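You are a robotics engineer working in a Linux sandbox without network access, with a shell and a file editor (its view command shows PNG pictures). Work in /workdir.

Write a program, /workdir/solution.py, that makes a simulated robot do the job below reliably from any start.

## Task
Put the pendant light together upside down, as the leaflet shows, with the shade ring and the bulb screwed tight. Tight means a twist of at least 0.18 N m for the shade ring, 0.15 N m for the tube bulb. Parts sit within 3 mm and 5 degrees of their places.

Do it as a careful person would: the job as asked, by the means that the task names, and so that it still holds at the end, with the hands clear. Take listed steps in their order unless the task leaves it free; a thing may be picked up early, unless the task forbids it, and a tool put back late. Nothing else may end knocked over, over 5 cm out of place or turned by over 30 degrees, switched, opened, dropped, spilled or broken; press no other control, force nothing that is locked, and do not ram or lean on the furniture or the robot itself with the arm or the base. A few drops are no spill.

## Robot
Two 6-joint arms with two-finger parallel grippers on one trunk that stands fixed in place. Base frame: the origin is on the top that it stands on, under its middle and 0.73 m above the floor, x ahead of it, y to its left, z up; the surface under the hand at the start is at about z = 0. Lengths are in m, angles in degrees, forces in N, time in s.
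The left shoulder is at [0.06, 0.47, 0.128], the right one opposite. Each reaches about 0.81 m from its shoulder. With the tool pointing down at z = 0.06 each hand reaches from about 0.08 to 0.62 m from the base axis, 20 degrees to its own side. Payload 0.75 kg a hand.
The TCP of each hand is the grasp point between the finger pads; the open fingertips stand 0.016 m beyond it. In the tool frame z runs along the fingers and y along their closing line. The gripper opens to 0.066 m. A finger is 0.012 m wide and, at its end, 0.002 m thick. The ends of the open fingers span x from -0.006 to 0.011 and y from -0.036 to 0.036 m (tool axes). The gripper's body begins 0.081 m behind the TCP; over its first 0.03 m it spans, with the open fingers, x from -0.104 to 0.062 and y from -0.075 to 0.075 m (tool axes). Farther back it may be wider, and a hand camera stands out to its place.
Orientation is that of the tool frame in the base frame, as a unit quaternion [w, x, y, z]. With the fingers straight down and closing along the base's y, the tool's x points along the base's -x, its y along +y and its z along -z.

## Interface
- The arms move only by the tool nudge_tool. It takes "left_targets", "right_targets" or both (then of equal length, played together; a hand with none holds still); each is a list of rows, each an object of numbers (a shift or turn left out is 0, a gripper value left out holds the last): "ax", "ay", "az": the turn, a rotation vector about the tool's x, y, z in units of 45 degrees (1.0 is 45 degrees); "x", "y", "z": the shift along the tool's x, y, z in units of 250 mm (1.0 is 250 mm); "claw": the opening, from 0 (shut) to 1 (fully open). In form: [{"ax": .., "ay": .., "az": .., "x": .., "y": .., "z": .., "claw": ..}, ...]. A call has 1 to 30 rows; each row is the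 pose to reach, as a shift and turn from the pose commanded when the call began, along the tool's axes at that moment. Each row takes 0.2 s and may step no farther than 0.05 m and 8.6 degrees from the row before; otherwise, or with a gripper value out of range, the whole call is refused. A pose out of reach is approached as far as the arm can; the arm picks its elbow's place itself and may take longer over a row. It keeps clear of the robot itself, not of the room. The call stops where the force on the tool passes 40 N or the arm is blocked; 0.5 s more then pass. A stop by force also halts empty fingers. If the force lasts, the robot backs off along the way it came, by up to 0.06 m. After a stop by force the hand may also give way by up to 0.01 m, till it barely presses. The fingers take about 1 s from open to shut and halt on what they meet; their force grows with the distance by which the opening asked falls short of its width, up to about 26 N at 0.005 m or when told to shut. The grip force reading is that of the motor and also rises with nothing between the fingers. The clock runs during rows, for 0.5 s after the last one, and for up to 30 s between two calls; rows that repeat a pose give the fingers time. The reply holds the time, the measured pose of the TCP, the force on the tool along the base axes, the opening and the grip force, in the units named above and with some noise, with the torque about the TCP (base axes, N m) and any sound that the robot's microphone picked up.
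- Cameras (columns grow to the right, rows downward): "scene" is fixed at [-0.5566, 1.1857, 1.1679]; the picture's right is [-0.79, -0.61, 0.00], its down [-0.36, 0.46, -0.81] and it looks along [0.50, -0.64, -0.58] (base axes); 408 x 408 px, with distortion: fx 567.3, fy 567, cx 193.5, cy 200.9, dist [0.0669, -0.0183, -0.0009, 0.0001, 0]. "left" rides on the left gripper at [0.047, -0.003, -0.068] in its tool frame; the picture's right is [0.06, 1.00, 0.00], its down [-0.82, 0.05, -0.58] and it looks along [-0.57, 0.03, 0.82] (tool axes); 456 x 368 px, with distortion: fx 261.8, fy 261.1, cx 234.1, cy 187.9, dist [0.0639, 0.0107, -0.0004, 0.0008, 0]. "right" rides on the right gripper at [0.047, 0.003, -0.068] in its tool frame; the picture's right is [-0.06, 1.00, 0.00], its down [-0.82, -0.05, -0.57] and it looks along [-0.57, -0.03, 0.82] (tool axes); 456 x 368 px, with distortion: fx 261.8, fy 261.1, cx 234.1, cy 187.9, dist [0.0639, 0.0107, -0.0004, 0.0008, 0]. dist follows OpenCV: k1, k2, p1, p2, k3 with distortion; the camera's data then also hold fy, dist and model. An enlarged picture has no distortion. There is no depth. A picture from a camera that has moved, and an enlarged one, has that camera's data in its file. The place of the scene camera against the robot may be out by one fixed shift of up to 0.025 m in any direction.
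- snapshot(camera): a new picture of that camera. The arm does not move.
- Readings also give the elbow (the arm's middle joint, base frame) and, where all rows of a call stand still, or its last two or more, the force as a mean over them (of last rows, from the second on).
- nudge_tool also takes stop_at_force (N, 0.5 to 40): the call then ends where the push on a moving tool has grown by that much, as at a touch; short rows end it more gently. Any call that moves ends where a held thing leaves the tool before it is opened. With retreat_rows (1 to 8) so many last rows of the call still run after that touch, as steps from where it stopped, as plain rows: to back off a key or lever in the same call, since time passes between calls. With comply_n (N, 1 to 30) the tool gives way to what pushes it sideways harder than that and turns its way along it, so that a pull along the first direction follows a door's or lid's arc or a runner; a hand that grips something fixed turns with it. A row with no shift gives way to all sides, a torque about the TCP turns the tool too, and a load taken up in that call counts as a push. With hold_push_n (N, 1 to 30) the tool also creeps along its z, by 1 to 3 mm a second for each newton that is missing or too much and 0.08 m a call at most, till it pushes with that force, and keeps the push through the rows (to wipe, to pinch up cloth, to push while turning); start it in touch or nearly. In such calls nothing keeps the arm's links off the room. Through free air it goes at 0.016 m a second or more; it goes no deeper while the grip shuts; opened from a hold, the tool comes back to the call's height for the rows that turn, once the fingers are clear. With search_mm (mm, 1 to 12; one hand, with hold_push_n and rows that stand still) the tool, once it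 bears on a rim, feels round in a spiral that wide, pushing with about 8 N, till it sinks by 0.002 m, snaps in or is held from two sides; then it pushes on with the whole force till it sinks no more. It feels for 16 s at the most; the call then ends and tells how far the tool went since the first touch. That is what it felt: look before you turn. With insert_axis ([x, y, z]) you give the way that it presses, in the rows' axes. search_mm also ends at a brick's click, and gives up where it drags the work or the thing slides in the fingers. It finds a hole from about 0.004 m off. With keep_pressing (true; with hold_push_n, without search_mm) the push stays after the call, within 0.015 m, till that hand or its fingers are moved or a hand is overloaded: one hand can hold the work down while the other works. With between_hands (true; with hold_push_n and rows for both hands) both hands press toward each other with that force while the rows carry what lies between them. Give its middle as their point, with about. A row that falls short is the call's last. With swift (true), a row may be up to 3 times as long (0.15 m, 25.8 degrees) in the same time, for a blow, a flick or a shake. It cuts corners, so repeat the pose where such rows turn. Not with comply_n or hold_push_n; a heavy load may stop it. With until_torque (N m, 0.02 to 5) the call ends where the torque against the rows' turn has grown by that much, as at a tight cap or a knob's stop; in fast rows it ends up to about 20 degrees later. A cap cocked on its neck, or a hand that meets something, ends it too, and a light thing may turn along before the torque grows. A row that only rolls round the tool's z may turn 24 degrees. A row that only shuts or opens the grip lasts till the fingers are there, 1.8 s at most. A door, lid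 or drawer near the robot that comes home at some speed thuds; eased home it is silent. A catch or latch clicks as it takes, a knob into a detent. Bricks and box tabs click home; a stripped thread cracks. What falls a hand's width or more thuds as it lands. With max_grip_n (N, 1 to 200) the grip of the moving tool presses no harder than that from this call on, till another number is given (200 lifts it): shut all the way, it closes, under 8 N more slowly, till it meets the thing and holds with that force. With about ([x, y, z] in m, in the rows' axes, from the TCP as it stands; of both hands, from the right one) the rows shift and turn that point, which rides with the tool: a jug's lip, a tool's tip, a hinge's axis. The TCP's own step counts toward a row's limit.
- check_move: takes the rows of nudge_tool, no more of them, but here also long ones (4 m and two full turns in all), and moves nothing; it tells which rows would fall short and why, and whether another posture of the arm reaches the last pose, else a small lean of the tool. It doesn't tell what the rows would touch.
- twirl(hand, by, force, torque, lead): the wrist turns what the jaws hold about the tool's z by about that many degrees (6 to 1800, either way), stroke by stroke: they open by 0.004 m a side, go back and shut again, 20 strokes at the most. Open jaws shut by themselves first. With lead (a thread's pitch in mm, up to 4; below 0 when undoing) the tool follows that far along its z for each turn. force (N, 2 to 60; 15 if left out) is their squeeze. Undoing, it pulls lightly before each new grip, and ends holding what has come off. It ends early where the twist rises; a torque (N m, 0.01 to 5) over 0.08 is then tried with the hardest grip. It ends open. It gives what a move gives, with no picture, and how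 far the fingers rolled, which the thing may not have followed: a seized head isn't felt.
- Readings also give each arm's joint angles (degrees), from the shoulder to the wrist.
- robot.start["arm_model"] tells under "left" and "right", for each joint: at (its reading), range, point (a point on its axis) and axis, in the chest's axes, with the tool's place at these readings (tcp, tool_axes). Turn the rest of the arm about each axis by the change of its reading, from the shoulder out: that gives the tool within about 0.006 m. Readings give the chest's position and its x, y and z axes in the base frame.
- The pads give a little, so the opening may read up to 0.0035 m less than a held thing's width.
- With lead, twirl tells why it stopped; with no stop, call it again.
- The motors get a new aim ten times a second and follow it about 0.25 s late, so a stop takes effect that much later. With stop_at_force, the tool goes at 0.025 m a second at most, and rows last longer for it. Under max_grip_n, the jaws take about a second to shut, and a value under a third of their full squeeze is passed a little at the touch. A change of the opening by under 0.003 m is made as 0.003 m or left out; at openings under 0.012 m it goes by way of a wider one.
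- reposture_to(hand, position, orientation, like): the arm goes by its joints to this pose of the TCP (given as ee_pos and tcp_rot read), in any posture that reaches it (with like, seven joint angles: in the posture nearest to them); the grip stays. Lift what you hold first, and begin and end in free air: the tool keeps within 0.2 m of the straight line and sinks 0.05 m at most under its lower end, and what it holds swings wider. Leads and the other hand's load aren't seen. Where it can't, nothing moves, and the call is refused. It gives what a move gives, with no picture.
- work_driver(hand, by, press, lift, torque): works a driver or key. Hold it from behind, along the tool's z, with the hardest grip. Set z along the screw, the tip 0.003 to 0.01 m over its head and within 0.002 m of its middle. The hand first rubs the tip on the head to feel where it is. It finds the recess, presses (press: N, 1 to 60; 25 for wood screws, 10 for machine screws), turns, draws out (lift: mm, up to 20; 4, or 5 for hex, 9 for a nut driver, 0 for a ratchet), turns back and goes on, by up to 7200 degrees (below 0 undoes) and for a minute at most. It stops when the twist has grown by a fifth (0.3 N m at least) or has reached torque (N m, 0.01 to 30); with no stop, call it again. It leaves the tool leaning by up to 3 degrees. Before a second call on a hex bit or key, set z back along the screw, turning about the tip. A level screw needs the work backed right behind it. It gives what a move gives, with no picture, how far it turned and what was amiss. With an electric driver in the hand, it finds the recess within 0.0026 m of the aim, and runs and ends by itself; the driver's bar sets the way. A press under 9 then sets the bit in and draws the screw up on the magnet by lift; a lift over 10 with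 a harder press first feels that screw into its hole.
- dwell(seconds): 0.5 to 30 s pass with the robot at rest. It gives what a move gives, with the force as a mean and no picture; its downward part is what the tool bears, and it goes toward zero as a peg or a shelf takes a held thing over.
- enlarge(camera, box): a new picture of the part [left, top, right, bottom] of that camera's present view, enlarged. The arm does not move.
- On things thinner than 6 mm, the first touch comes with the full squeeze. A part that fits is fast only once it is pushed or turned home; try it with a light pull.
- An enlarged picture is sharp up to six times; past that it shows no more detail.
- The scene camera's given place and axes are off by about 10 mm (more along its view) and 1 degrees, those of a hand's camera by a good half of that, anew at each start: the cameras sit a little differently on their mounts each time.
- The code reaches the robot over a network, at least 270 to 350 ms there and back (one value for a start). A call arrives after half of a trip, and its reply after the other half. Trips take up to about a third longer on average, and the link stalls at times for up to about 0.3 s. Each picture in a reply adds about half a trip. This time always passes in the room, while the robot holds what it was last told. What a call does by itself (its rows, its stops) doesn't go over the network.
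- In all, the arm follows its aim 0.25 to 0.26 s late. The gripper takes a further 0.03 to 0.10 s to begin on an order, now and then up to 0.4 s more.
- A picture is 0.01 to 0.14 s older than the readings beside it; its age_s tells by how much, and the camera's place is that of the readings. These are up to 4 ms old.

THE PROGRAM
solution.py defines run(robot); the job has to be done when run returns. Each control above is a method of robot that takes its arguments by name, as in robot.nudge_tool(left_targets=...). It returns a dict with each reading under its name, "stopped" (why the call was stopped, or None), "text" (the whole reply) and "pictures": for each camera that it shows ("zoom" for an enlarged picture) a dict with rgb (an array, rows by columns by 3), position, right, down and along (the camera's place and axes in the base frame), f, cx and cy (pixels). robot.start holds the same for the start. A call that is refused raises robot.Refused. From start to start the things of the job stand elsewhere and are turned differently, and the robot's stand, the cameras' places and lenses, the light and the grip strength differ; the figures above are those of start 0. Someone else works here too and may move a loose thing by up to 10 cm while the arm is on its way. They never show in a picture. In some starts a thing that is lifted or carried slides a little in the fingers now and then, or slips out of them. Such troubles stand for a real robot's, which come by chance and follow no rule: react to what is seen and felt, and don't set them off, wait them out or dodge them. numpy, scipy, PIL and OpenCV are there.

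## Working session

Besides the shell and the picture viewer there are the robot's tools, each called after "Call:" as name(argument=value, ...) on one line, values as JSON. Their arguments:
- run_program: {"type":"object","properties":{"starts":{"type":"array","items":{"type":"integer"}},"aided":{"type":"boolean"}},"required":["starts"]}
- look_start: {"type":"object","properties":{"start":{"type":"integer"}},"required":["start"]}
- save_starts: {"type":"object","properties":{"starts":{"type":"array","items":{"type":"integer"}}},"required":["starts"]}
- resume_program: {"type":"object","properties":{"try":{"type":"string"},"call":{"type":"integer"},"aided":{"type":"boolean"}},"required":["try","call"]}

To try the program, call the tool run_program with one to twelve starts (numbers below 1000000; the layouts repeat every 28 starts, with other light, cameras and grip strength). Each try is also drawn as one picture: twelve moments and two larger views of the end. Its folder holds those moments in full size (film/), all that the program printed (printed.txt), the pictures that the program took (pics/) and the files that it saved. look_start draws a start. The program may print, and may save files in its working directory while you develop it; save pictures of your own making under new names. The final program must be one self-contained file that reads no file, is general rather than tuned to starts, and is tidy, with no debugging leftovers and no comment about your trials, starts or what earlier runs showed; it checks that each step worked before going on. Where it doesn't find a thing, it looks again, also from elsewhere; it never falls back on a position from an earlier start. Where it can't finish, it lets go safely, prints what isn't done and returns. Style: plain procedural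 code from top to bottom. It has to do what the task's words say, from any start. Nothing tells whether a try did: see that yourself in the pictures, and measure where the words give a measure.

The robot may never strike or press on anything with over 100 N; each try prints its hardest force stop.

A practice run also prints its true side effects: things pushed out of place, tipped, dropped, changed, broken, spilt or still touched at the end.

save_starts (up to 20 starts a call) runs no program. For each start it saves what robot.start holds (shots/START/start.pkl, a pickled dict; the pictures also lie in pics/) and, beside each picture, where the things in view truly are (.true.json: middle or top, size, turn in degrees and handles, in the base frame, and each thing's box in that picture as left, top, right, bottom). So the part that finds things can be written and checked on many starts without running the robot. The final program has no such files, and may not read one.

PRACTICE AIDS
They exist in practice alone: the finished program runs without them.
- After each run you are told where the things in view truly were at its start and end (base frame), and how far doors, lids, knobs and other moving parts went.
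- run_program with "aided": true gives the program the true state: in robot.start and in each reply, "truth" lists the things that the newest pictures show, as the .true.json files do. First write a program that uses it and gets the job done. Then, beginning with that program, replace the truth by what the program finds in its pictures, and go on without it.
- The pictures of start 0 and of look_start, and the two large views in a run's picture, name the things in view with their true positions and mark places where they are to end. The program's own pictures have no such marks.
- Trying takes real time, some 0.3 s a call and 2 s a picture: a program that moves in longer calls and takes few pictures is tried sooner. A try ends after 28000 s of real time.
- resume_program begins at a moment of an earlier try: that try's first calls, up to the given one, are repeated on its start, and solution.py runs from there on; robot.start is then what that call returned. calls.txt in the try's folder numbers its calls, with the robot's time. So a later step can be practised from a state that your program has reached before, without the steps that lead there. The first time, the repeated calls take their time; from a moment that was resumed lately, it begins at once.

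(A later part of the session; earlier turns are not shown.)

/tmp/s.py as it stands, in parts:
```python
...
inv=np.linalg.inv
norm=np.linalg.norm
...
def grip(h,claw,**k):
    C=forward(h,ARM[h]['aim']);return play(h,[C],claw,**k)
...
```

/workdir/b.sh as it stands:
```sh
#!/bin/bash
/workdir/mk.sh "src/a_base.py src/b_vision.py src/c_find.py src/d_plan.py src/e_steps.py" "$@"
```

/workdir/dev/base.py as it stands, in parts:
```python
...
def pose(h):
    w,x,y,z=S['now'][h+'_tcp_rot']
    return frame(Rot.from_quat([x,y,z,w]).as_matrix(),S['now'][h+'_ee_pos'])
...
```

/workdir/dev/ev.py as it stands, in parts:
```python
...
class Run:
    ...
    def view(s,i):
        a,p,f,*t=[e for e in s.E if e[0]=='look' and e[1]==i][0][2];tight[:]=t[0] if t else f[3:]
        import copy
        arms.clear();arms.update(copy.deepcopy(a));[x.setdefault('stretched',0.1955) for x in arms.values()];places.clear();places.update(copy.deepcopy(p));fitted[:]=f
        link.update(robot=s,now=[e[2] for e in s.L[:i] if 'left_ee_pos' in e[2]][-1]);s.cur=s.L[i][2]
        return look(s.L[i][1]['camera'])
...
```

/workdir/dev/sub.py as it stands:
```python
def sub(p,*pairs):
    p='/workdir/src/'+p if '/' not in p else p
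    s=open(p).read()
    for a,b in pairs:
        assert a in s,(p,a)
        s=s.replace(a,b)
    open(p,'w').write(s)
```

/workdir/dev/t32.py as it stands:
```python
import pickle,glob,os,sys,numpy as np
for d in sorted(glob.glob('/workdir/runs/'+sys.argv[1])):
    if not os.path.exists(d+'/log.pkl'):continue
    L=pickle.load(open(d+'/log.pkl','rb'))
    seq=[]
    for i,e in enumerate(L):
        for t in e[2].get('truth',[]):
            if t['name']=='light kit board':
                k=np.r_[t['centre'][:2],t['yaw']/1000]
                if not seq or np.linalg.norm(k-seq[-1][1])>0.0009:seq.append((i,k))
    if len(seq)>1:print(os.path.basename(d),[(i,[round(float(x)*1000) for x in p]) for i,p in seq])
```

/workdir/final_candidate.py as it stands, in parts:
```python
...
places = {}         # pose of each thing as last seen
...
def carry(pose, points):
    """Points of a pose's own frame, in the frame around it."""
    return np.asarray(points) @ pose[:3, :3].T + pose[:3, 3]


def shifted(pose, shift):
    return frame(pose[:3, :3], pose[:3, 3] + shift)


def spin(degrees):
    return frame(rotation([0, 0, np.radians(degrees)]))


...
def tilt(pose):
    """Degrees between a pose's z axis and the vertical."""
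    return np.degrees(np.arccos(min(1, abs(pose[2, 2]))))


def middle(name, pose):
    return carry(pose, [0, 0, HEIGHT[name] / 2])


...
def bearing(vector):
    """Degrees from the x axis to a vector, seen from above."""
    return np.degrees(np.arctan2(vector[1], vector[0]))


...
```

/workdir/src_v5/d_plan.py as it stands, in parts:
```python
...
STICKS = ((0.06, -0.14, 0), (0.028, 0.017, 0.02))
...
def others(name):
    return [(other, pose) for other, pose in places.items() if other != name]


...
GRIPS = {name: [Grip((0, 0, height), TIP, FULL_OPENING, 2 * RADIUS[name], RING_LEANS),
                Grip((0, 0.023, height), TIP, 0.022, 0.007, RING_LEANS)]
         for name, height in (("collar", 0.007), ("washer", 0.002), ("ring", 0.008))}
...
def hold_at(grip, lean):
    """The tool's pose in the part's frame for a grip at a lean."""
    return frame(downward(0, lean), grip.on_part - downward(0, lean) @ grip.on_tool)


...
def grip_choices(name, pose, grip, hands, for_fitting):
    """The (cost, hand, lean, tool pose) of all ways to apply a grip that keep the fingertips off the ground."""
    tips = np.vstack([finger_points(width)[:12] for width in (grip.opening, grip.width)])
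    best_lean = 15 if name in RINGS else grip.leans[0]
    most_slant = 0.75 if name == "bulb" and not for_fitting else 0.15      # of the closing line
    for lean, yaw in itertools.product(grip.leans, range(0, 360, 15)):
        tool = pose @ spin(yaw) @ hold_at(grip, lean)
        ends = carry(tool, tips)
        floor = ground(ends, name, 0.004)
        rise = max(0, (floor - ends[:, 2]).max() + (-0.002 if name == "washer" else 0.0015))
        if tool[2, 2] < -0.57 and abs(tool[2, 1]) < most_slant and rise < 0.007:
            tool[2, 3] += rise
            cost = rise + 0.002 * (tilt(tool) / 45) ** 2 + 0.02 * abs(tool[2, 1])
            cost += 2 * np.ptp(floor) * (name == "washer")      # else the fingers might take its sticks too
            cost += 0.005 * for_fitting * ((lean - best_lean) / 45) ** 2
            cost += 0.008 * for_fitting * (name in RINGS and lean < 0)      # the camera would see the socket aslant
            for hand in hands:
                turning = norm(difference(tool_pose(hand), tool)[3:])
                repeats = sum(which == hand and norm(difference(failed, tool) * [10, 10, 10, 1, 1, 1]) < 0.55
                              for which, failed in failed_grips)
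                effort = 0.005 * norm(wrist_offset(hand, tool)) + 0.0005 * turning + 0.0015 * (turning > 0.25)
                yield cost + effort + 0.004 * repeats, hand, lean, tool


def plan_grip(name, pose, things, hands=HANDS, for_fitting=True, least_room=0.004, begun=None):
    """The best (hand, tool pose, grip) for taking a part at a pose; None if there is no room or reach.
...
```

View /workdir/pics/m.png

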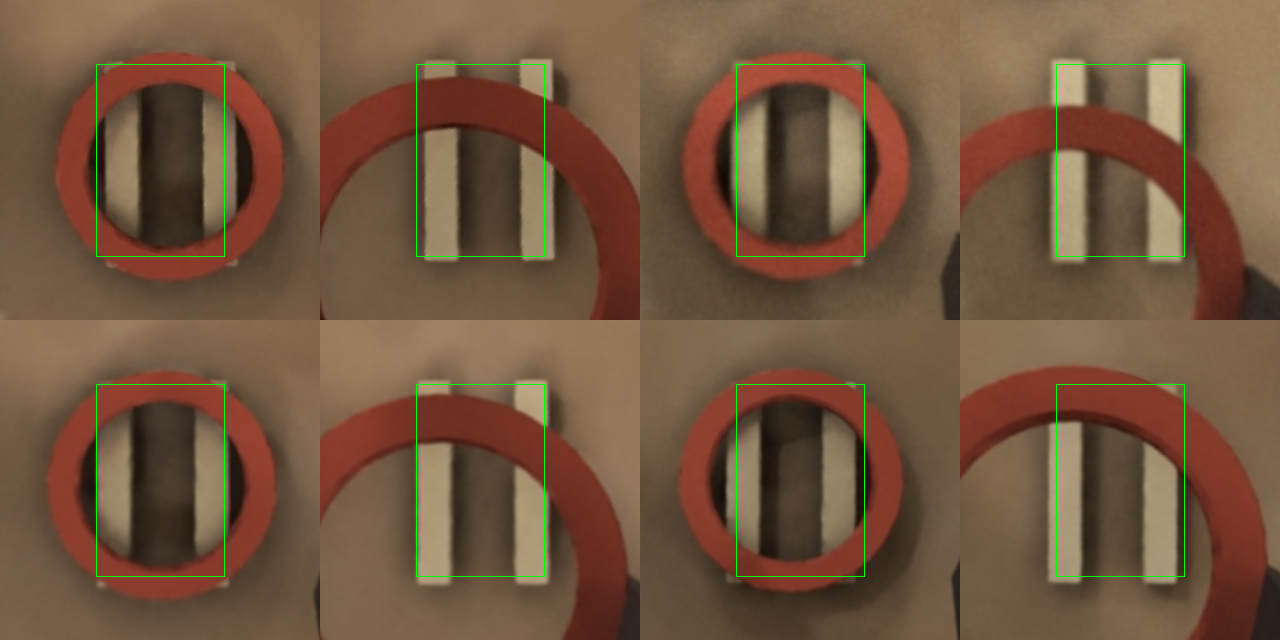

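```bash
cd /workdir && cat > dev/t35.py <<'EOF'
exec(open('/workdir/dev/ev.py').read().split("if __name__")[0])
import os
from multiprocessing import Pool
def one(run):
    R=Run(run)
    n=[int(l.split()[0]) for l in open('/workdir/runs/%s/trace.txt'%run) if 'PICK' in l and 'washer' in l][0]
    R.view(max(k for k in R.looks if k<=n))
    if 'washer' not in places or norm(carry(inv(places['body']),places['washer'][:3,3])[:2]-STICKS[0][:2])>0.01:return []
    out=[]
    for d in((0,0),(0,.004),(0,-.004),(.003,.007),(0,-.007)):
        p=plan_grip('washer',shifted(places['washer'],[*d,0]),others('washer'))
        out.append('none' if p is None else '%02d'%(15*round(abs((bearing(p[1][:3,1])+90)%180-90)/15)))
    return out
runs=[os.path.basename(d) for d in sorted(glob.glob('/workdir/runs/03[78]_start*')+glob.glob('/workdir/runs/042_start*'))]
with Pool(6) as P:res=[r for r in P.map(one,runs) if r]
for k in range(5):print(k,sorted(Counter(r[k] for r in res).items()))
EOF
echo before; OMP_NUM_THREADS=1 python3 dev/t35.py
python3 - <<'EOF'
exec(open('dev/sub.py').read())
sub('d_plan.py',('''    for lean, yaw in itertools.product(grip.leans, range(0, 360, 15)):
        tool = pose @ spin(yaw) @ hold_at(grip, lean)
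        ends =''','''    on_sticks = norm((carry(inv(places["body"]), pose[:3, 3]) - STICKS[0])[:2]) < 0.015
    for lean, yaw in itertools.product(grip.leans, range(0, 360, 15)):
        tool = pose @ spin(yaw) @ hold_at(grip, lean)
        if on_sticks and grip is GRIPS["washer"][0] and abs(tool[:3, 1] @ places["body"][:3, 0]) > 0.55:
            continue    # the fingers would pinch the ends of the sticks and drag the board
        ends ='''),
('''(name == "washer")      # else the fingers might take its sticks too''','''(name == "washer")      # keeps the fingertips off its sticks'''))
EOF
diff src/d_plan.py src_v5/d_plan.py; echo after; OMP_NUM_THREADS=1 python3 dev/t35.py
```

```text
before
0 [('15', 1), ('60', 1), ('75', 23)]
1 [('15', 6), ('30', 1), ('60', 5), ('75', 6), ('90', 7)]
2 [('15', 5), ('30', 5), ('45', 2), ('75', 12), ('90', 1)]
3 [('15', 15), ('30', 7), ('45', 1), ('90', 2)]
4 [('15', 3), ('30', 15), ('45', 2), ('90', 5)]
187d186
<     on_sticks = norm((carry(inv(places["body"]), pose[:3, 3]) - STICKS[0])[:2]) < 0.015
190,191d188
<         if on_sticks and grip is GRIPS["washer"][0] and abs(tool[:3, 1] @ places["body"][:3, 0]) > 0.55:
<             continue    # the fingers would pinch the ends of the sticks and drag the board
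198c195
<             cost += 2 * np.ptp(floor) * (name == "washer")      # keeps the fingertips off its sticks
---
>             cost += 2 * np.ptp(floor) * (name == "washer")      # else the fingers might take its sticks too
after
0 [('60', 1), ('75', 23), ('none', 1)]
1 [('60', 12), ('75', 6), ('90', 7)]
2 [('60', 11), ('75', 12), ('90', 1), ('none', 1)]
3 [('60', 22), ('90', 3)]
4 [('60', 19), ('90', 5), ('none', 1)]
```

```bash
cd /workdir && cp src_v5/d_plan.py src/d_plan.py && python3 - <<'EOF'
exec(open('dev/sub.py').read())
sub('d_plan.py',('''    for lean, yaw in itertools.product(grip.leans, range(0, 360, 15)):
        tool = pose @ spin(yaw) @ hold_at(grip, lean)
''','''    on_sticks = grip is GRIPS["washer"][0] and norm(carry(inv(places["body"]), pose[:3, 3]) - STICKS[0]) < 0.025
    for lean, yaw in itertools.product(grip.leans, range(0, 360, 15)):
        tool = pose @ spin(yaw) @ hold_at(grip, lean)
        # Closing along the washer's sticks, the fingers would pinch their ends and drag the board.
        lengthwise = on_sticks * abs(tool[:3, 1] @ places["body"][:3, 0])
'''),
('''most_slant and rise < 0.007:''','''most_slant and rise < 0.007 and lengthwise < 0.55:'''),
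('''cost += 2 * np.ptp(floor) * (name == "washer")      # else the fingers might take its sticks too''','''cost += 2 * np.ptp(floor) * (name == "washer") + 0.03 * lengthwise ** 2'''),
('''norm(carry(inv(places["body"]), pose[:3, 3]) - STICKS[0]) < 0.025''','''norm(carry(inv(places["body"]), pose[:3, 3]) - STICKS[0]) < 0.03'''))
EOF
sed -n '/^def grip_choices/,/^def plan_grip/p' src/d_plan.py; OMP_NUM_THREADS=1 python3 dev/t35.py
cat > dev/t36.py <<'EOF'
exec(open('/workdir/dev/ev.py').read().split("if __name__")[0])
import os
for d in sorted(glob.glob('/workdir/runs/03[378]_start*')+glob.glob('/workdir/runs/042_start*')):
    run=os.path.basename(d);R=Run(run)
    n=[int(l.split()[0]) for l in open(d+'/trace.txt') if 'PICK' in l and 'washer' in l][0]
    R.view(max(k for k in R.looks if k<=n))
    if 'washer' not in places:continue
    if plan_grip('washer',places['washer'],others('washer')) is None:
        print(run,fitted,{k:carry(inv(places['body']),middle(k,v))*1000 for k,v in places.items() if k not in fitted})
        p=plan_grip('washer',places['washer'],others('washer'),for_fitting=False)
        print('  aside:',p and (p[0],round(bearing(p[1][:3,1])),round(tilt(p[1])),p[2].opening))
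        os.system('grep -E "PICK|claw.* 0 w" %s/trace.txt | grep -A1 washer | cut -c1-120'%d)
EOF
python3 dev/t36.py
```

```text
def grip_choices(name, pose, grip, hands, for_fitting):
    """The (cost, hand, lean, tool pose) of all ways to apply a grip that keep the fingertips off the ground."""
    tips = np.vstack([finger_points(width)[:12] for width in (grip.opening, grip.width)])
    best_lean = 15 if name in RINGS else grip.leans[0]
    most_slant = 0.75 if name == "bulb" and not for_fitting else 0.15      # of the closing line
    on_sticks = grip is GRIPS["washer"][0] and norm(carry(inv(places["body"]), pose[:3, 3]) - STICKS[0]) < 0.03
    for lean, yaw in itertools.product(grip.leans, range(0, 360, 15)):
        tool = pose @ spin(yaw) @ hold_at(grip, lean)
        # Closing along the washer's sticks, the fingers would pinch their ends and drag the board.
        lengthwise = on_sticks * abs(tool[:3, 1] @ places["body"][:3, 0])
        ends = carry(tool, tips)
        floor = ground(ends, name, 0.004)
        rise = max(0, (floor - ends[:, 2]).max() + (-0.002 if name == "washer" else 0.0015))
        if tool[2, 2] < -0.57 and abs(tool[2, 1]) < most_slant and rise < 0.007 and lengthwise < 0.55:
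            tool[2, 3] += rise
            cost = rise + 0.002 * (tilt(tool) / 45) ** 2 + 0.02 * abs(tool[2, 1])
            cost += 2 * np.ptp(floor) * (name == "washer") + 0.03 * lengthwise ** 2
            cost += 0.005 * for_fitting * ((lean - best_lean) / 45) ** 2
            cost += 0.008 * for_fitting * (name in RINGS and lean < 0)      # the camera would see the socket aslant
            for hand in hands:
                turning = norm(difference(tool_pose(hand), tool)[3:])
                repeats = sum(which == hand and norm(difference(failed, tool) * [10, 10, 10, 1, 1, 1]) < 0.55
                              for which, failed in failed_grips)
                effort = 0.005 * norm(wrist_offset(hand, tool)) + 0.0005 * turning + 0.0015 * (turning > 0.25)
                yield cost + effort + 0.004 * repeats, hand, lean, tool


def plan_grip(name, pose, things, hands=HANDS, for_fitting=True, least_room=0.004, begun=None):
0 [('75', 16), ('90', 8), ('none', 1)]
1 [('60', 4), ('75', 12), ('90', 9)]
2 [('75', 17), ('90', 7), ('none', 1)]
3 [('60', 3), ('75', 15), ('90', 7)]
4 [('75', 19), ('90', 5), ('none', 1)]
157  292 PICK right washer True
170  325   claw right 0 w 0.0527 tcp [  69.  -140.4   27.1] true [  60 -140   22] t0
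038_start79 ['collar', 'shade'] {'body': array([ 0.,  0., 71.]), 'bulb': array([  -6. , -180.9,   32.3]), 'washer': array([  59.3, -140. ,   23.1]), 'ring': array([   8.2, -320.7,   27.5])}
  aside: ('right', -15, 15, 0.022)
```

```bash
cd /workdir && python3 - <<'EOF'
exec(open('dev/sub.py').read())
sub('d_plan.py',('''    on_sticks = grip is GRIPS["washer"][0] and norm(carry(inv(places["body"]), pose[:3, 3]) - STICKS[0]) < 0.03
''','''    off_sticks = carry(inv(places["body"]), pose[:3, 3]) - STICKS[0]
    on_sticks = grip is GRIPS["washer"][0] and norm(off_sticks[:2]) < 0.02
'''))
EOF
./b.sh; cat >> solution.py <<'EOF'

_gc, _easy = grip_choices, easy_to_take
def _on(pose): return norm((carry(inv(places["body"]), pose[:3, 3]) - STICKS[0])[:2]) < 0.02
def grip_choices(name, pose, grip, hands, for_fitting):
    return [] if grip is GRIPS["washer"][0] and _on(pose) else _gc(name, pose, grip, hands, for_fitting)
def easy_to_take(name, pose):
    return True if name == "washer" and _on(pose) else _easy(name, pose)
_in_work = in_work
def in_work():
    return None if "washer" in fitted else _in_work()
EOF
python3 -m py_compile solution.py && echo ok
```

```text
ok
```

Call:
run_program(starts=[79,117,104,106], aided=true)

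```text
start 79: the program ran to its end; ended at 420 s after 234 calls; force stops 0; side effects: none; picture: runs/043_start79/film.png
truly, at the start (base frame, m): brass collar middle [0.342, -0.214, 0.018], turned -92.0 degrees; enamel shade middle [0.238, 0.222, 0.034], turned -179.0 degrees; fibre washer middle [0.275, -0.1, 0.022], turned -90.0 degrees; shade ring middle [0.223, -0.276, 0.017], turned -115.0 degrees; tube bulb middle [0.206, -0.143, 0.034], turned 170.0 degrees; pendant body middle [0.215, 0.04, 0.077], turned -90.0 degrees; light kit board middle [0.215, 0.04, 0.017], turned -90.0 degrees; leaflet middle [0.468, 0.42, 0.133], turned -90.0 degrees
truly, at the end (base frame, m): enamel shade middle [0.215, 0.041, 0.146], turned 125.0 degrees; fibre washer middle [0.215, 0.039, 0.129], turned 146.0 degrees; shade ring middle [0.223, -0.276, 0.017], turned -115.0 degrees; tube bulb middle [0.206, -0.143, 0.034], turned -107.0 degrees; leaflet middle [0.468, 0.42, 0.133], turned -90.0 degrees
Trouble: the collar has slipped out of the fingers.
Trouble: the washer has slipped out of the fingers.
Not done: the ring is not fitted, the bulb is not fitted.

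start 117: the program ran to its end; ended at 381 s after 226 calls; force stops 0; side effects: none; picture: runs/043_start117/film.png
truly, at the start (base frame, m): brass collar middle [0.45, -0.263, 0.016], turned 158.0 degrees; enamel shade middle [0.267, 0.27, 0.034], turned -22.0 degrees; fibre washer middle [0.375, -0.1, 0.022], turned -90.0 degrees; shade ring middle [0.319, -0.182, 0.019], turned -33.0 degrees; tube bulb middle [0.207, 0.015, 0.034], turned 116.0 degrees; pendant body middle [0.315, 0.04, 0.077], turned -90.0 degrees; light kit board middle [0.315, 0.04, 0.017], turned -90.0 degrees; leaflet middle [0.568, 0.42, 0.133], turned -90.0 degrees
truly, at the end (base frame, m): enamel shade middle [0.315, 0.041, 0.146], turned -17.0 degrees; fibre washer middle [0.316, 0.039, 0.129], turned -31.0 degrees; shade ring middle [0.319, -0.182, 0.019], turned -33.0 degrees; tube bulb middle [0.262, -0.358, 0.021], turned -120.0 degrees; leaflet middle [0.568, 0.42, 0.133], turned -90.0 degrees
Not done: the ring is not fitted, the bulb is not fitted.

start 104: the program ran to its end; ended at 342 s after 198 calls; force stops 0; side effects: none; picture: runs/043_start104/film.png
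truly, at the start (base frame, m): brass collar middle [0.349, -0.114, 0.018], turned 5.0 degrees; enamel shade middle [0.21, 0.275, 0.034], turned 177.0 degrees; fibre washer middle [0.275, -0.1, 0.022], turned -90.0 degrees; shade ring middle [0.126, -0.079, 0.019], turned 177.0 degrees; tube bulb middle [0.2, -0.314, 0.022], turned -78.0 degrees; pendant body middle [0.215, 0.04, 0.077], turned -90.0 degrees; light kit board middle [0.215, 0.04, 0.017], turned -90.0 degrees; leaflet middle [0.468, 0.42, 0.133], turned -90.0 degrees
truly, at the end (base frame, m): enamel shade middle [0.215, 0.041, 0.146], turned 110.0 degrees; fibre washer middle [0.216, 0.04, 0.129], turned -30.0 degrees; shade ring middle [0.126, -0.079, 0.019], turned 177.0 degrees; tube bulb middle [0.265, -0.354, 0.021], turned -119.0 degrees; leaflet middle [0.468, 0.42, 0.133], turned -90.0 degrees
Not done: the ring is not fitted, the bulb is not fitted.

start 106: the program ran to its end; ended at 403 s after 240 calls; force stops 0; side effects: none; picture: runs/043_start106/film.png
truly, at the start (base frame, m): brass collar middle [0.395, -0.314, 0.018], turned -83.0 degrees; enamel shade middle [0.185, 0.246, 0.034], turned 86.0 degrees; fibre washer middle [0.325, -0.15, 0.022], turned -90.0 degrees; shade ring middle [0.111, -0.181, 0.018], turned -77.0 degrees; tube bulb middle [0.3, -0.303, 0.034], turned 144.0 degrees; leaflet middle [0.518, 0.37, 0.133], turned -90.0 degrees; pendant body middle [0.265, -0.01, 0.077], turned -90.0 degrees; light kit board middle [0.265, -0.01, 0.017], turned -90.0 degrees; orange-banded battery pack middle [0.7, 0.73, 0.193], turned -82.0 degrees
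truly, at the end (base frame, m): brass collar middle [0.265, -0.011, 0.118], turned 127.0 degrees; enamel shade middle [0.265, -0.008, 0.146], turned 59.0 degrees; fibre washer middle [0.265, -0.01, 0.129], turned -5.0 degrees; shade ring middle [0.11, -0.181, 0.018], turned -77.0 degrees; tube bulb middle [0.216, -0.253, 0.034], turned -65.0 degrees; leaflet middle [0.518, 0.37, 0.133], turned -90.0 degrees
Trouble: the collar has slipped out of the fingers.
Trouble: the collar has slipped out of the fingers.
Not done: the ring is not fitted, the bulb is not fitted.
```

```bash
cd /workdir && cat src/[a-e]_*.py > solution.py && cp solution.py final_candidate.py && python3 -c "import solution" && md5sum solution.py && awk 'length>120' solution.py | wc -l; echo "board moves:"; python3 dev/t32.py '043*'; for s in 106 79; do echo == $s; grep -E "PICK|claw.* 0 w|hold collar|STOP|SOUND|TROUBLE|sought" runs/043_start$s/trace.txt | awk '/PICK.*shade/{exit} {print}' | cut -c1-150 | head -16; done
```

```text
a86e00c32d6b60c36fbe41c1ec24d5af  solution.py
0
board moves:
== 106
 35   57 PICK right bulb False
 46   93   claw right 0 w 0.0409 tcp [  40.9 -300.4   42. ] true [  36 -292   33] t90
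 61  122 PICK right collar True
 71  138   claw right 0 w 0.0514 tcp [ 123.8 -301.2   30.1] true [ 130 -303   18] t0
 72  138 STOP stopped in row 6 (right hand): the held thing left the tool; the commanded pose is now the measured one
 72  140 TROUBLE s88 n97 RuntimeError: the collar has slipped out of the fingers ['fit_part', 'transfer', 'pick_up', 'move', 'play', 'lose_hold']
 78  151 sought collar [ 124.9 -307.6   23.4] t0 true [ 127 -307   18] t0
 80  156 PICK right collar True
 91  174   claw right 0 w 0.0508 tcp [ 127.6 -303.6   28.7] true [ 126 -307   18] t0
 94  178   hold collar s86 n78 [ 1.3 -0.1 16.9] lean 1.8 side 0.1 | [ 128.3 -303.4   78.8] t2 true [ 128 -305   79] t1
 95  178 STOP stopped in row 5 (right hand): the held thing left the tool; the commanded pose is now the measured one
 95  178 SOUND ['heard: thud']
 95  181 TROUBLE s86 n78 RuntimeError: the collar has slipped out of the fingers ['fit_part', 'transfer', 'put_on', 'travel', 'go_up', 'move', 'play',
 99  187 sought collar [ 128.3 -304.    22.9] t0 true [ 129 -304   18] t0
101  192 PICK right collar True
109  207   claw right 0 w 0.0508 tcp [ 127.8 -297.7   31.1] true [ 129 -304   18] t0
== 79
 38   83 PICK right collar True
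 49  102   claw right 0 w 0.0504 tcp [ 131.7 -257.4   29.5] true [ 127 -254   18] t0
 51  104 STOP stopped in row 1 (right hand): the held thing left the tool; the commanded pose is now the measured one
 51  105 TROUBLE s89 n98 RuntimeError: the collar has slipped out of the fingers ['fit_part', 'transfer', 'pick_up', 'move', 'play', 'lose_hold']
 57  117 sought collar [ 130.1 -251.5   18.7] t0 true [ 128 -254   18] t0
 59  124 PICK right collar True
 70  142   claw right 0 w 0.0502 tcp [ 122.3 -259.    28.8] true [ 128 -258   18] t0
 73  145   hold collar s98 n93 [ 1.3 -0.2 19.1] lean 16.4 side -0.5 | [ 118.9 -255.9   79.5] t1 true [ 119 -257   79] t2
 77  152   hold collar s86 n81 [ 1.3 -0.2 19.1] lean 16.4 side -0.5 | [  0.8   0.3 171.3] t0 true [  1  -1 172] t1
 81  156   hold collar s82 n78 [ 1.3 -0.2 19.1] lean 16.4 side -0.5 | [  0.   -0.8 159.3] t0 true [  1  -1 160] t1
 95  174   hold collar s90 n30 [ 1.4 -0.5 22.5] lean 12.4 side -0.5 | [ -0.6  -0.5 114.4] t5 true [  0  -1 119] t1
```

Call:
run_program(starts=[135,145,124,125,126,127,128,129,130,131,132,133], aided=false)

```text
start 135: the program ran to its end; ended at 742 s after 357 calls; force stops 0; side effects: none; picture: runs/044_start135/film.png
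truly, at the start (base frame, m): brass collar middle [0.342, -0.214, 0.018], turned -92.0 degrees; enamel shade middle [0.238, 0.222, 0.034], turned -179.0 degrees; fibre washer middle [0.275, -0.1, 0.022], turned -90.0 degrees; shade ring middle [0.223, -0.276, 0.017], turned -115.0 degrees; tube bulb middle [0.206, -0.143, 0.034], turned 170.0 degrees; leaflet middle [0.468, 0.42, 0.133], turned -90.0 degrees; pendant body middle [0.215, 0.04, 0.077], turned -90.0 degrees
truly, at the end (base frame, m): enamel shade middle [0.215, 0.041, 0.145], turned 122.0 degrees; fibre washer middle [0.215, 0.04, 0.129], turned 123.0 degrees; shade ring middle [0.215, 0.04, 0.138], turned 123.0 degrees; tube bulb middle [0.215, 0.04, 0.176], turned -156.0 degrees; leaflet middle [0.468, 0.42, 0.133], turned -90.0 degrees
The pendant light is together.

start 145: the program ran to its end; ended at 818 s after 411 calls; force stops 0; side effects: none; picture: runs/044_start145/film.png
truly, at the start (base frame, m): brass collar middle [0.45, -0.263, 0.016], turned 158.0 degrees; enamel shade middle [0.267, 0.27, 0.034], turned -22.0 degrees; fibre washer middle [0.375, -0.1, 0.022], turned -90.0 degrees; shade ring middle [0.319, -0.182, 0.019], turned -33.0 degrees; tube bulb middle [0.207, 0.015, 0.034], turned 116.0 degrees; pendant body middle [0.315, 0.04, 0.077], turned -90.0 degrees; light kit board middle [0.315, 0.04, 0.017], turned -90.0 degrees; leaflet middle [0.568, 0.42, 0.133], turned -90.0 degrees
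truly, at the end (base frame, m): enamel shade middle [0.314, 0.041, 0.145], turned -18.0 degrees; fibre washer middle [0.315, 0.04, 0.129], turned 155.0 degrees; shade ring middle [0.315, 0.04, 0.138], turned -113.0 degrees; tube bulb middle [0.315, 0.04, 0.176], turned -125.0 degrees; leaflet middle [0.568, 0.42, 0.133], turned -90.0 degrees
Trouble: the ring is no longer there.
The pendant light is together.

start 124: the program ran to its end; ended at 814 s after 396 calls; force stops 0; side effects: none; picture: runs/044_start124/film.png
truly, at the start (base frame, m): brass collar middle [0.156, -0.052, 0.015], turned 8.0 degrees; enamel shade middle [0.282, 0.261, 0.034], turned -152.0 degrees; fibre washer middle [0.375, -0.1, 0.022], turned -90.0 degrees; shade ring middle [0.29, -0.262, 0.019], turned -112.0 degrees; tube bulb middle [0.312, -0.168, 0.034], turned -89.0 degrees; pendant body middle [0.315, 0.04, 0.077], turned -90.0 degrees; light kit board middle [0.315, 0.04, 0.017], turned -90.0 degrees; leaflet middle [0.568, 0.42, 0.133], turned -90.0 degrees
truly, at the end (base frame, m): enamel shade middle [0.314, 0.042, 0.145], turned -154.0 degrees; fibre washer middle [0.314, 0.039, 0.129], turned 154.0 degrees; shade ring middle [0.315, 0.04, 0.138], turned 176.0 degrees; tube bulb middle [0.315, 0.04, 0.176], turned 145.0 degrees; leaflet middle [0.568, 0.42, 0.133], turned -90.0 degrees
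Trouble: the collar is no longer there.
Trouble: the collar has slipped out of the fingers.
The pendant light is together.

start 125: the program ran to its end; ended at 726 s after 363 calls; force stops 0; side effects: none; picture: runs/044_start125/film.png
truly, at the start (base frame, m): brass collar middle [0.167, -0.169, 0.018], turned 90.0 degrees; enamel shade middle [0.273, 0.27, 0.034], turned 28.0 degrees; fibre washer middle [0.375, -0.1, 0.022], turned -90.0 degrees; shade ring middle [0.307, -0.173, 0.019], turned -99.0 degrees; tube bulb middle [0.269, -0.248, 0.034], turned -7.0 degrees; pendant body middle [0.315, 0.04, 0.077], turned -90.0 degrees; light kit board middle [0.315, 0.04, 0.017], turned -90.0 degrees; leaflet middle [0.568, 0.42, 0.133], turned -90.0 degrees
truly, at the end (base frame, m): enamel shade middle [0.314, 0.04, 0.145], turned 22.0 degrees; fibre washer middle [0.314, 0.04, 0.129], turned -176.0 degrees; shade ring middle [0.315, 0.04, 0.138], turned -148.0 degrees; tube bulb middle [0.315, 0.04, 0.176], turned 175.0 degrees; leaflet middle [0.568, 0.42, 0.133], turned -90.0 degrees
The pendant light is together.

start 126: the program ran to its end; ended at 760 s after 395 calls; force stops 0; side effects: none; picture: runs/044_start126/film.png
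truly, at the start (base frame, m): brass collar middle [0.268, -0.336, 0.013], turned 92.0 degrees; enamel shade middle [0.264, 0.261, 0.034], turned -114.0 degrees; fibre washer middle [0.325, -0.15, 0.022], turned -90.0 degrees; shade ring middle [0.176, -0.2, 0.019], turned -94.0 degrees; tube bulb middle [0.374, -0.24, 0.034], turned -85.0 degrees; leaflet middle [0.518, 0.37, 0.133], turned -90.0 degrees; orange-banded battery pack middle [0.7, 0.73, 0.193], turned -82.0 degrees; pendant body middle [0.265, -0.01, 0.077], turned -90.0 degrees; light kit board middle [0.265, -0.01, 0.017], turned -90.0 degrees
truly, at the end (base frame, m): enamel shade middle [0.266, -0.01, 0.145], turned -139.0 degrees; fibre washer middle [0.265, -0.01, 0.129], turned -131.0 degrees; shade ring middle [0.265, -0.01, 0.138], turned 175.0 degrees; tube bulb middle [0.265, -0.01, 0.176], turned -121.0 degrees; leaflet middle [0.518, 0.37, 0.133], turned -90.0 degrees
Trouble: no grip on the bulb stays good from close by.
The pendant light is together.

start 127: the program ran to its end; ended at 772 s after 377 calls; force stops 0; side effects: none; picture: runs/044_start127/film.png
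truly, at the start (base frame, m): brass collar middle [0.19, -0.147, 0.018], turned -19.0 degrees; enamel shade middle [0.27, 0.207, 0.034], turned -103.0 degrees; fibre washer middle [0.375, -0.15, 0.022], turned -90.0 degrees; shade ring middle [0.206, 0.007, 0.019], turned -30.0 degrees; tube bulb middle [0.3, -0.168, 0.034], turned 87.0 degrees; pendant body middle [0.315, -0.01, 0.077], turned -90.0 degrees; light kit board middle [0.315, -0.01, 0.017], turned -90.0 degrees; leaflet middle [0.568, 0.37, 0.133], turned -90.0 degrees
truly, at the end (base frame, m): enamel shade middle [0.316, -0.011, 0.145], turned -103.0 degrees; fibre washer middle [0.315, -0.01, 0.129], turned 133.0 degrees; shade ring middle [0.315, -0.01, 0.138], turned 39.0 degrees; tube bulb middle [0.315, -0.01, 0.176], turned -85.0 degrees; leaflet middle [0.568, 0.37, 0.133], turned -90.0 degrees
The pendant light is together.

start 128: the program ran to its end; ended at 708 s after 355 calls; force stops 0; side effects: none; picture: runs/044_start128/film.png
truly, at the start (base frame, m): brass collar middle [0.262, -0.318, 0.018], turned 65.0 degrees; enamel shade middle [0.296, 0.196, 0.034], turned 132.0 degrees; fibre washer middle [0.375, -0.15, 0.022], turned -90.0 degrees; shade ring middle [0.211, -0.04, 0.019], turned 93.0 degrees; tube bulb middle [0.342, -0.342, 0.022], turned -3.0 degrees; pendant body middle [0.315, -0.01, 0.077], turned -90.0 degrees; light kit board middle [0.315, -0.01, 0.017], turned -90.0 degrees
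truly, at the end (base frame, m): enamel shade middle [0.316, -0.009, 0.145], turned 138.0 degrees; fibre washer middle [0.315, -0.011, 0.129], turned -134.0 degrees; shade ring middle [0.315, -0.01, 0.138], turned -132.0 degrees; tube bulb middle [0.315, -0.01, 0.176], turned -140.0 degrees; leaflet middle [0.568, 0.37, 0.133], turned -90.0 degrees
Trouble: the washer has slipped out of the fingers.
The pendant light is together.

start 129: the program ran to its end; ended at 713 s after 358 calls; force stops 0; side effects: none; picture: runs/044_start129/film.png
truly, at the start (base frame, m): brass collar middle [0.129, -0.018, 0.018], turned 65.0 degrees; enamel shade middle [0.215, 0.244, 0.034], turned -72.0 degrees; fibre washer middle [0.325, -0.15, 0.022], turned -90.0 degrees; shade ring middle [0.126, -0.162, 0.019], turned -152.0 degrees; tube bulb middle [0.409, -0.211, 0.034], turned -103.0 degrees; pendant body middle [0.265, -0.01, 0.077], turned -90.0 degrees; light kit board middle [0.265, -0.01, 0.017], turned -90.0 degrees; leaflet middle [0.518, 0.37, 0.133], turned -90.0 degrees
truly, at the end (base frame, m): enamel shade middle [0.264, -0.011, 0.145], turned -76.0 degrees; fibre washer middle [0.264, -0.011, 0.129], turned 79.0 degrees; shade ring middle [0.265, -0.01, 0.138], turned -135.0 degrees; tube bulb middle [0.265, -0.01, 0.176], turned -106.0 degrees; leaflet middle [0.518, 0.37, 0.133], turned -90.0 degrees
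The pendant light is together.

start 130: the program ran to its end; ended at 744 s after 368 calls; force stops 0; side effects: none; picture: runs/044_start130/film.png
truly, at the start (base frame, m): brass collar middle [0.423, -0.375, 0.006], turned -30.0 degrees; enamel shade middle [0.354, 0.173, 0.034], turned -89.0 degrees; fibre washer middle [0.375, -0.15, 0.022], turned -90.0 degrees; shade ring middle [0.243, -0.137, 0.019], turned -171.0 degrees; tube bulb middle [0.463, -0.144, 0.034], turned 166.0 degrees; pendant body middle [0.315, -0.01, 0.077], turned -90.0 degrees; light kit board middle [0.315, -0.01, 0.017], turned -90.0 degrees
truly, at the end (base frame, m): enamel shade middle [0.315, -0.009, 0.145], turned -101.0 degrees; fibre washer middle [0.315, -0.01, 0.129], turned 135.0 degrees; shade ring middle [0.315, -0.01, 0.138], turned 160.0 degrees; tube bulb middle [0.315, -0.01, 0.176], turned -106.0 degrees; leaflet middle [0.568, 0.37, 0.133], turned -90.0 degrees
The pendant light is together.

start 131: the program ran to its end; ended at 732 s after 375 calls; force stops 0; side effects: none; picture: runs/044_start131/film.png
truly, at the start (base frame, m): brass collar middle [0.433, -0.368, 0.018], turned 61.0 degrees; enamel shade middle [0.225, 0.155, 0.034], turned -112.0 degrees; fibre washer middle [0.375, -0.2, 0.022], turned -90.0 degrees; shade ring middle [0.347, -0.378, 0.016], turned -54.0 degrees; tube bulb middle [0.446, -0.258, 0.034], turned -51.0 degrees; leaflet middle [0.568, 0.32, 0.133], turned -90.0 degrees; pendant body middle [0.315, -0.06, 0.077], turned -90.0 degrees
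truly, at the end (base frame, m): enamel shade middle [0.314, -0.06, 0.145], turned -106.0 degrees; fibre washer middle [0.316, -0.06, 0.129], turned -121.0 degrees; shade ring middle [0.315, -0.06, 0.138], turned 65.0 degrees; tube bulb middle [0.315, -0.06, 0.176], turned -164.0 degrees; leaflet middle [0.568, 0.32, 0.133], turned -90.0 degrees
The pendant light is together.

start 132: the program ran to its end; ended at 717 s after 369 calls; force stops 0; side effects: none; picture: runs/044_start132/film.png
truly, at the start (base frame, m): brass collar middle [0.349, -0.114, 0.018], turned 5.0 degrees; enamel shade middle [0.21, 0.275, 0.034], turned 177.0 degrees; fibre washer middle [0.275, -0.1, 0.022], turned -90.0 degrees; shade ring middle [0.126, -0.079, 0.019], turned 177.0 degrees; tube bulb middle [0.2, -0.314, 0.022], turned -78.0 degrees; pendant body middle [0.215, 0.04, 0.077], turned -90.0 degrees; light kit board middle [0.215, 0.04, 0.017], turned -90.0 degrees; leaflet middle [0.468, 0.42, 0.133], turned -90.0 degrees
truly, at the end (base frame, m): enamel shade middle [0.214, 0.041, 0.145], turned 130.0 degrees; fibre washer middle [0.215, 0.039, 0.129], turned -134.0 degrees; shade ring middle [0.215, 0.04, 0.138], turned 82.0 degrees; tube bulb middle [0.215, 0.04, 0.176], turned 125.0 degrees; leaflet middle [0.468, 0.42, 0.133], turned -90.0 degrees
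The pendant light is together.

start 133: the program ran to its end; ended at 810 s after 414 calls; force stops 0; side effects: none; picture: runs/044_start133/film.png
truly, at the start (base frame, m): brass collar middle [0.299, -0.092, 0.018], turned -175.0 degrees; enamel shade middle [0.328, 0.246, 0.034], turned -112.0 degrees; fibre washer middle [0.375, -0.1, 0.022], turned -90.0 degrees; shade ring middle [0.172, -0.149, 0.019], turned 119.0 degrees; tube bulb middle [0.141, -0.103, 0.025], turned -93.0 degrees; pendant body middle [0.315, 0.04, 0.077], turned -90.0 degrees; light kit board middle [0.315, 0.04, 0.017], turned -90.0 degrees; leaflet middle [0.568, 0.42, 0.133], turned -90.0 degrees
truly, at the end (base frame, m): enamel shade middle [0.314, 0.039, 0.145], turned 178.0 degrees; fibre washer middle [0.316, 0.04, 0.129], turned 148.0 degrees; shade ring middle [0.315, 0.04, 0.138], turned 108.0 degrees; tube bulb middle [0.315, 0.04, 0.176], turned 84.0 degrees; leaflet middle [0.568, 0.42, 0.133], turned -90.0 degrees
Trouble: the shade has slipped out of the fingers.
Trouble: the ring has slipped out of the fingers.
Trouble: the ring has slipped out of the fingers.
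The pendant light is together.
```

```bash
cd /workdir && md5sum solution.py runs/044_start133/solution.py && grep -cE "truth|open\(|pickle|imwrite|_RESUME" solution.py; python3 - <<'EOF'
import cv2,glob,numpy as np
ims=[]
for d in sorted(glob.glob('runs/044_start*')):
    im=cv2.imread(sorted(glob.glob(d+'/pics/*.png'))[-1])[90:368,110:370]
    im=cv2.resize(im,(182,195),interpolation=cv2.INTER_AREA);cv2.putText(im,d[-3:],(2,14),0,.5,(0,255,255),1);ims.append(im)
cv2.imwrite('pics/m.png',np.vstack([np.hstack(ims[:6]),np.hstack(ims[6:])]))
EOF
```

```text
a86e00c32d6b60c36fbe41c1ec24d5af  solution.py
a86e00c32d6b60c36fbe41c1ec24d5af  runs/044_start133/solution.py
0
```

View /workdir/pics/m.png

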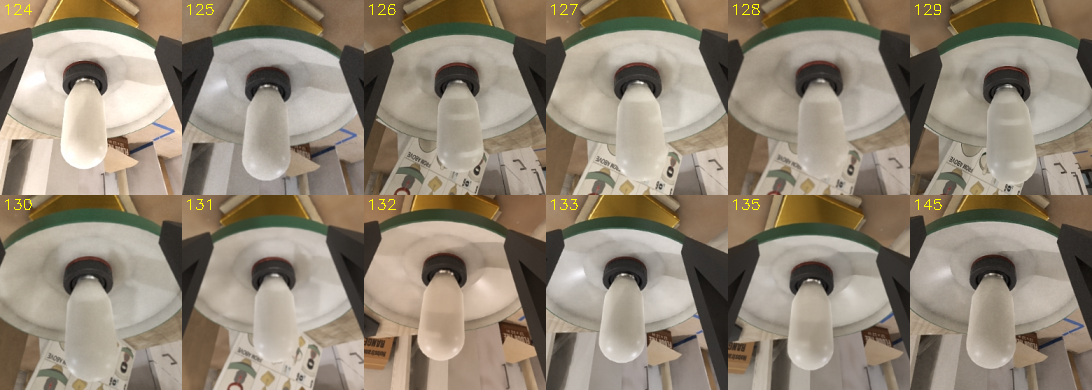

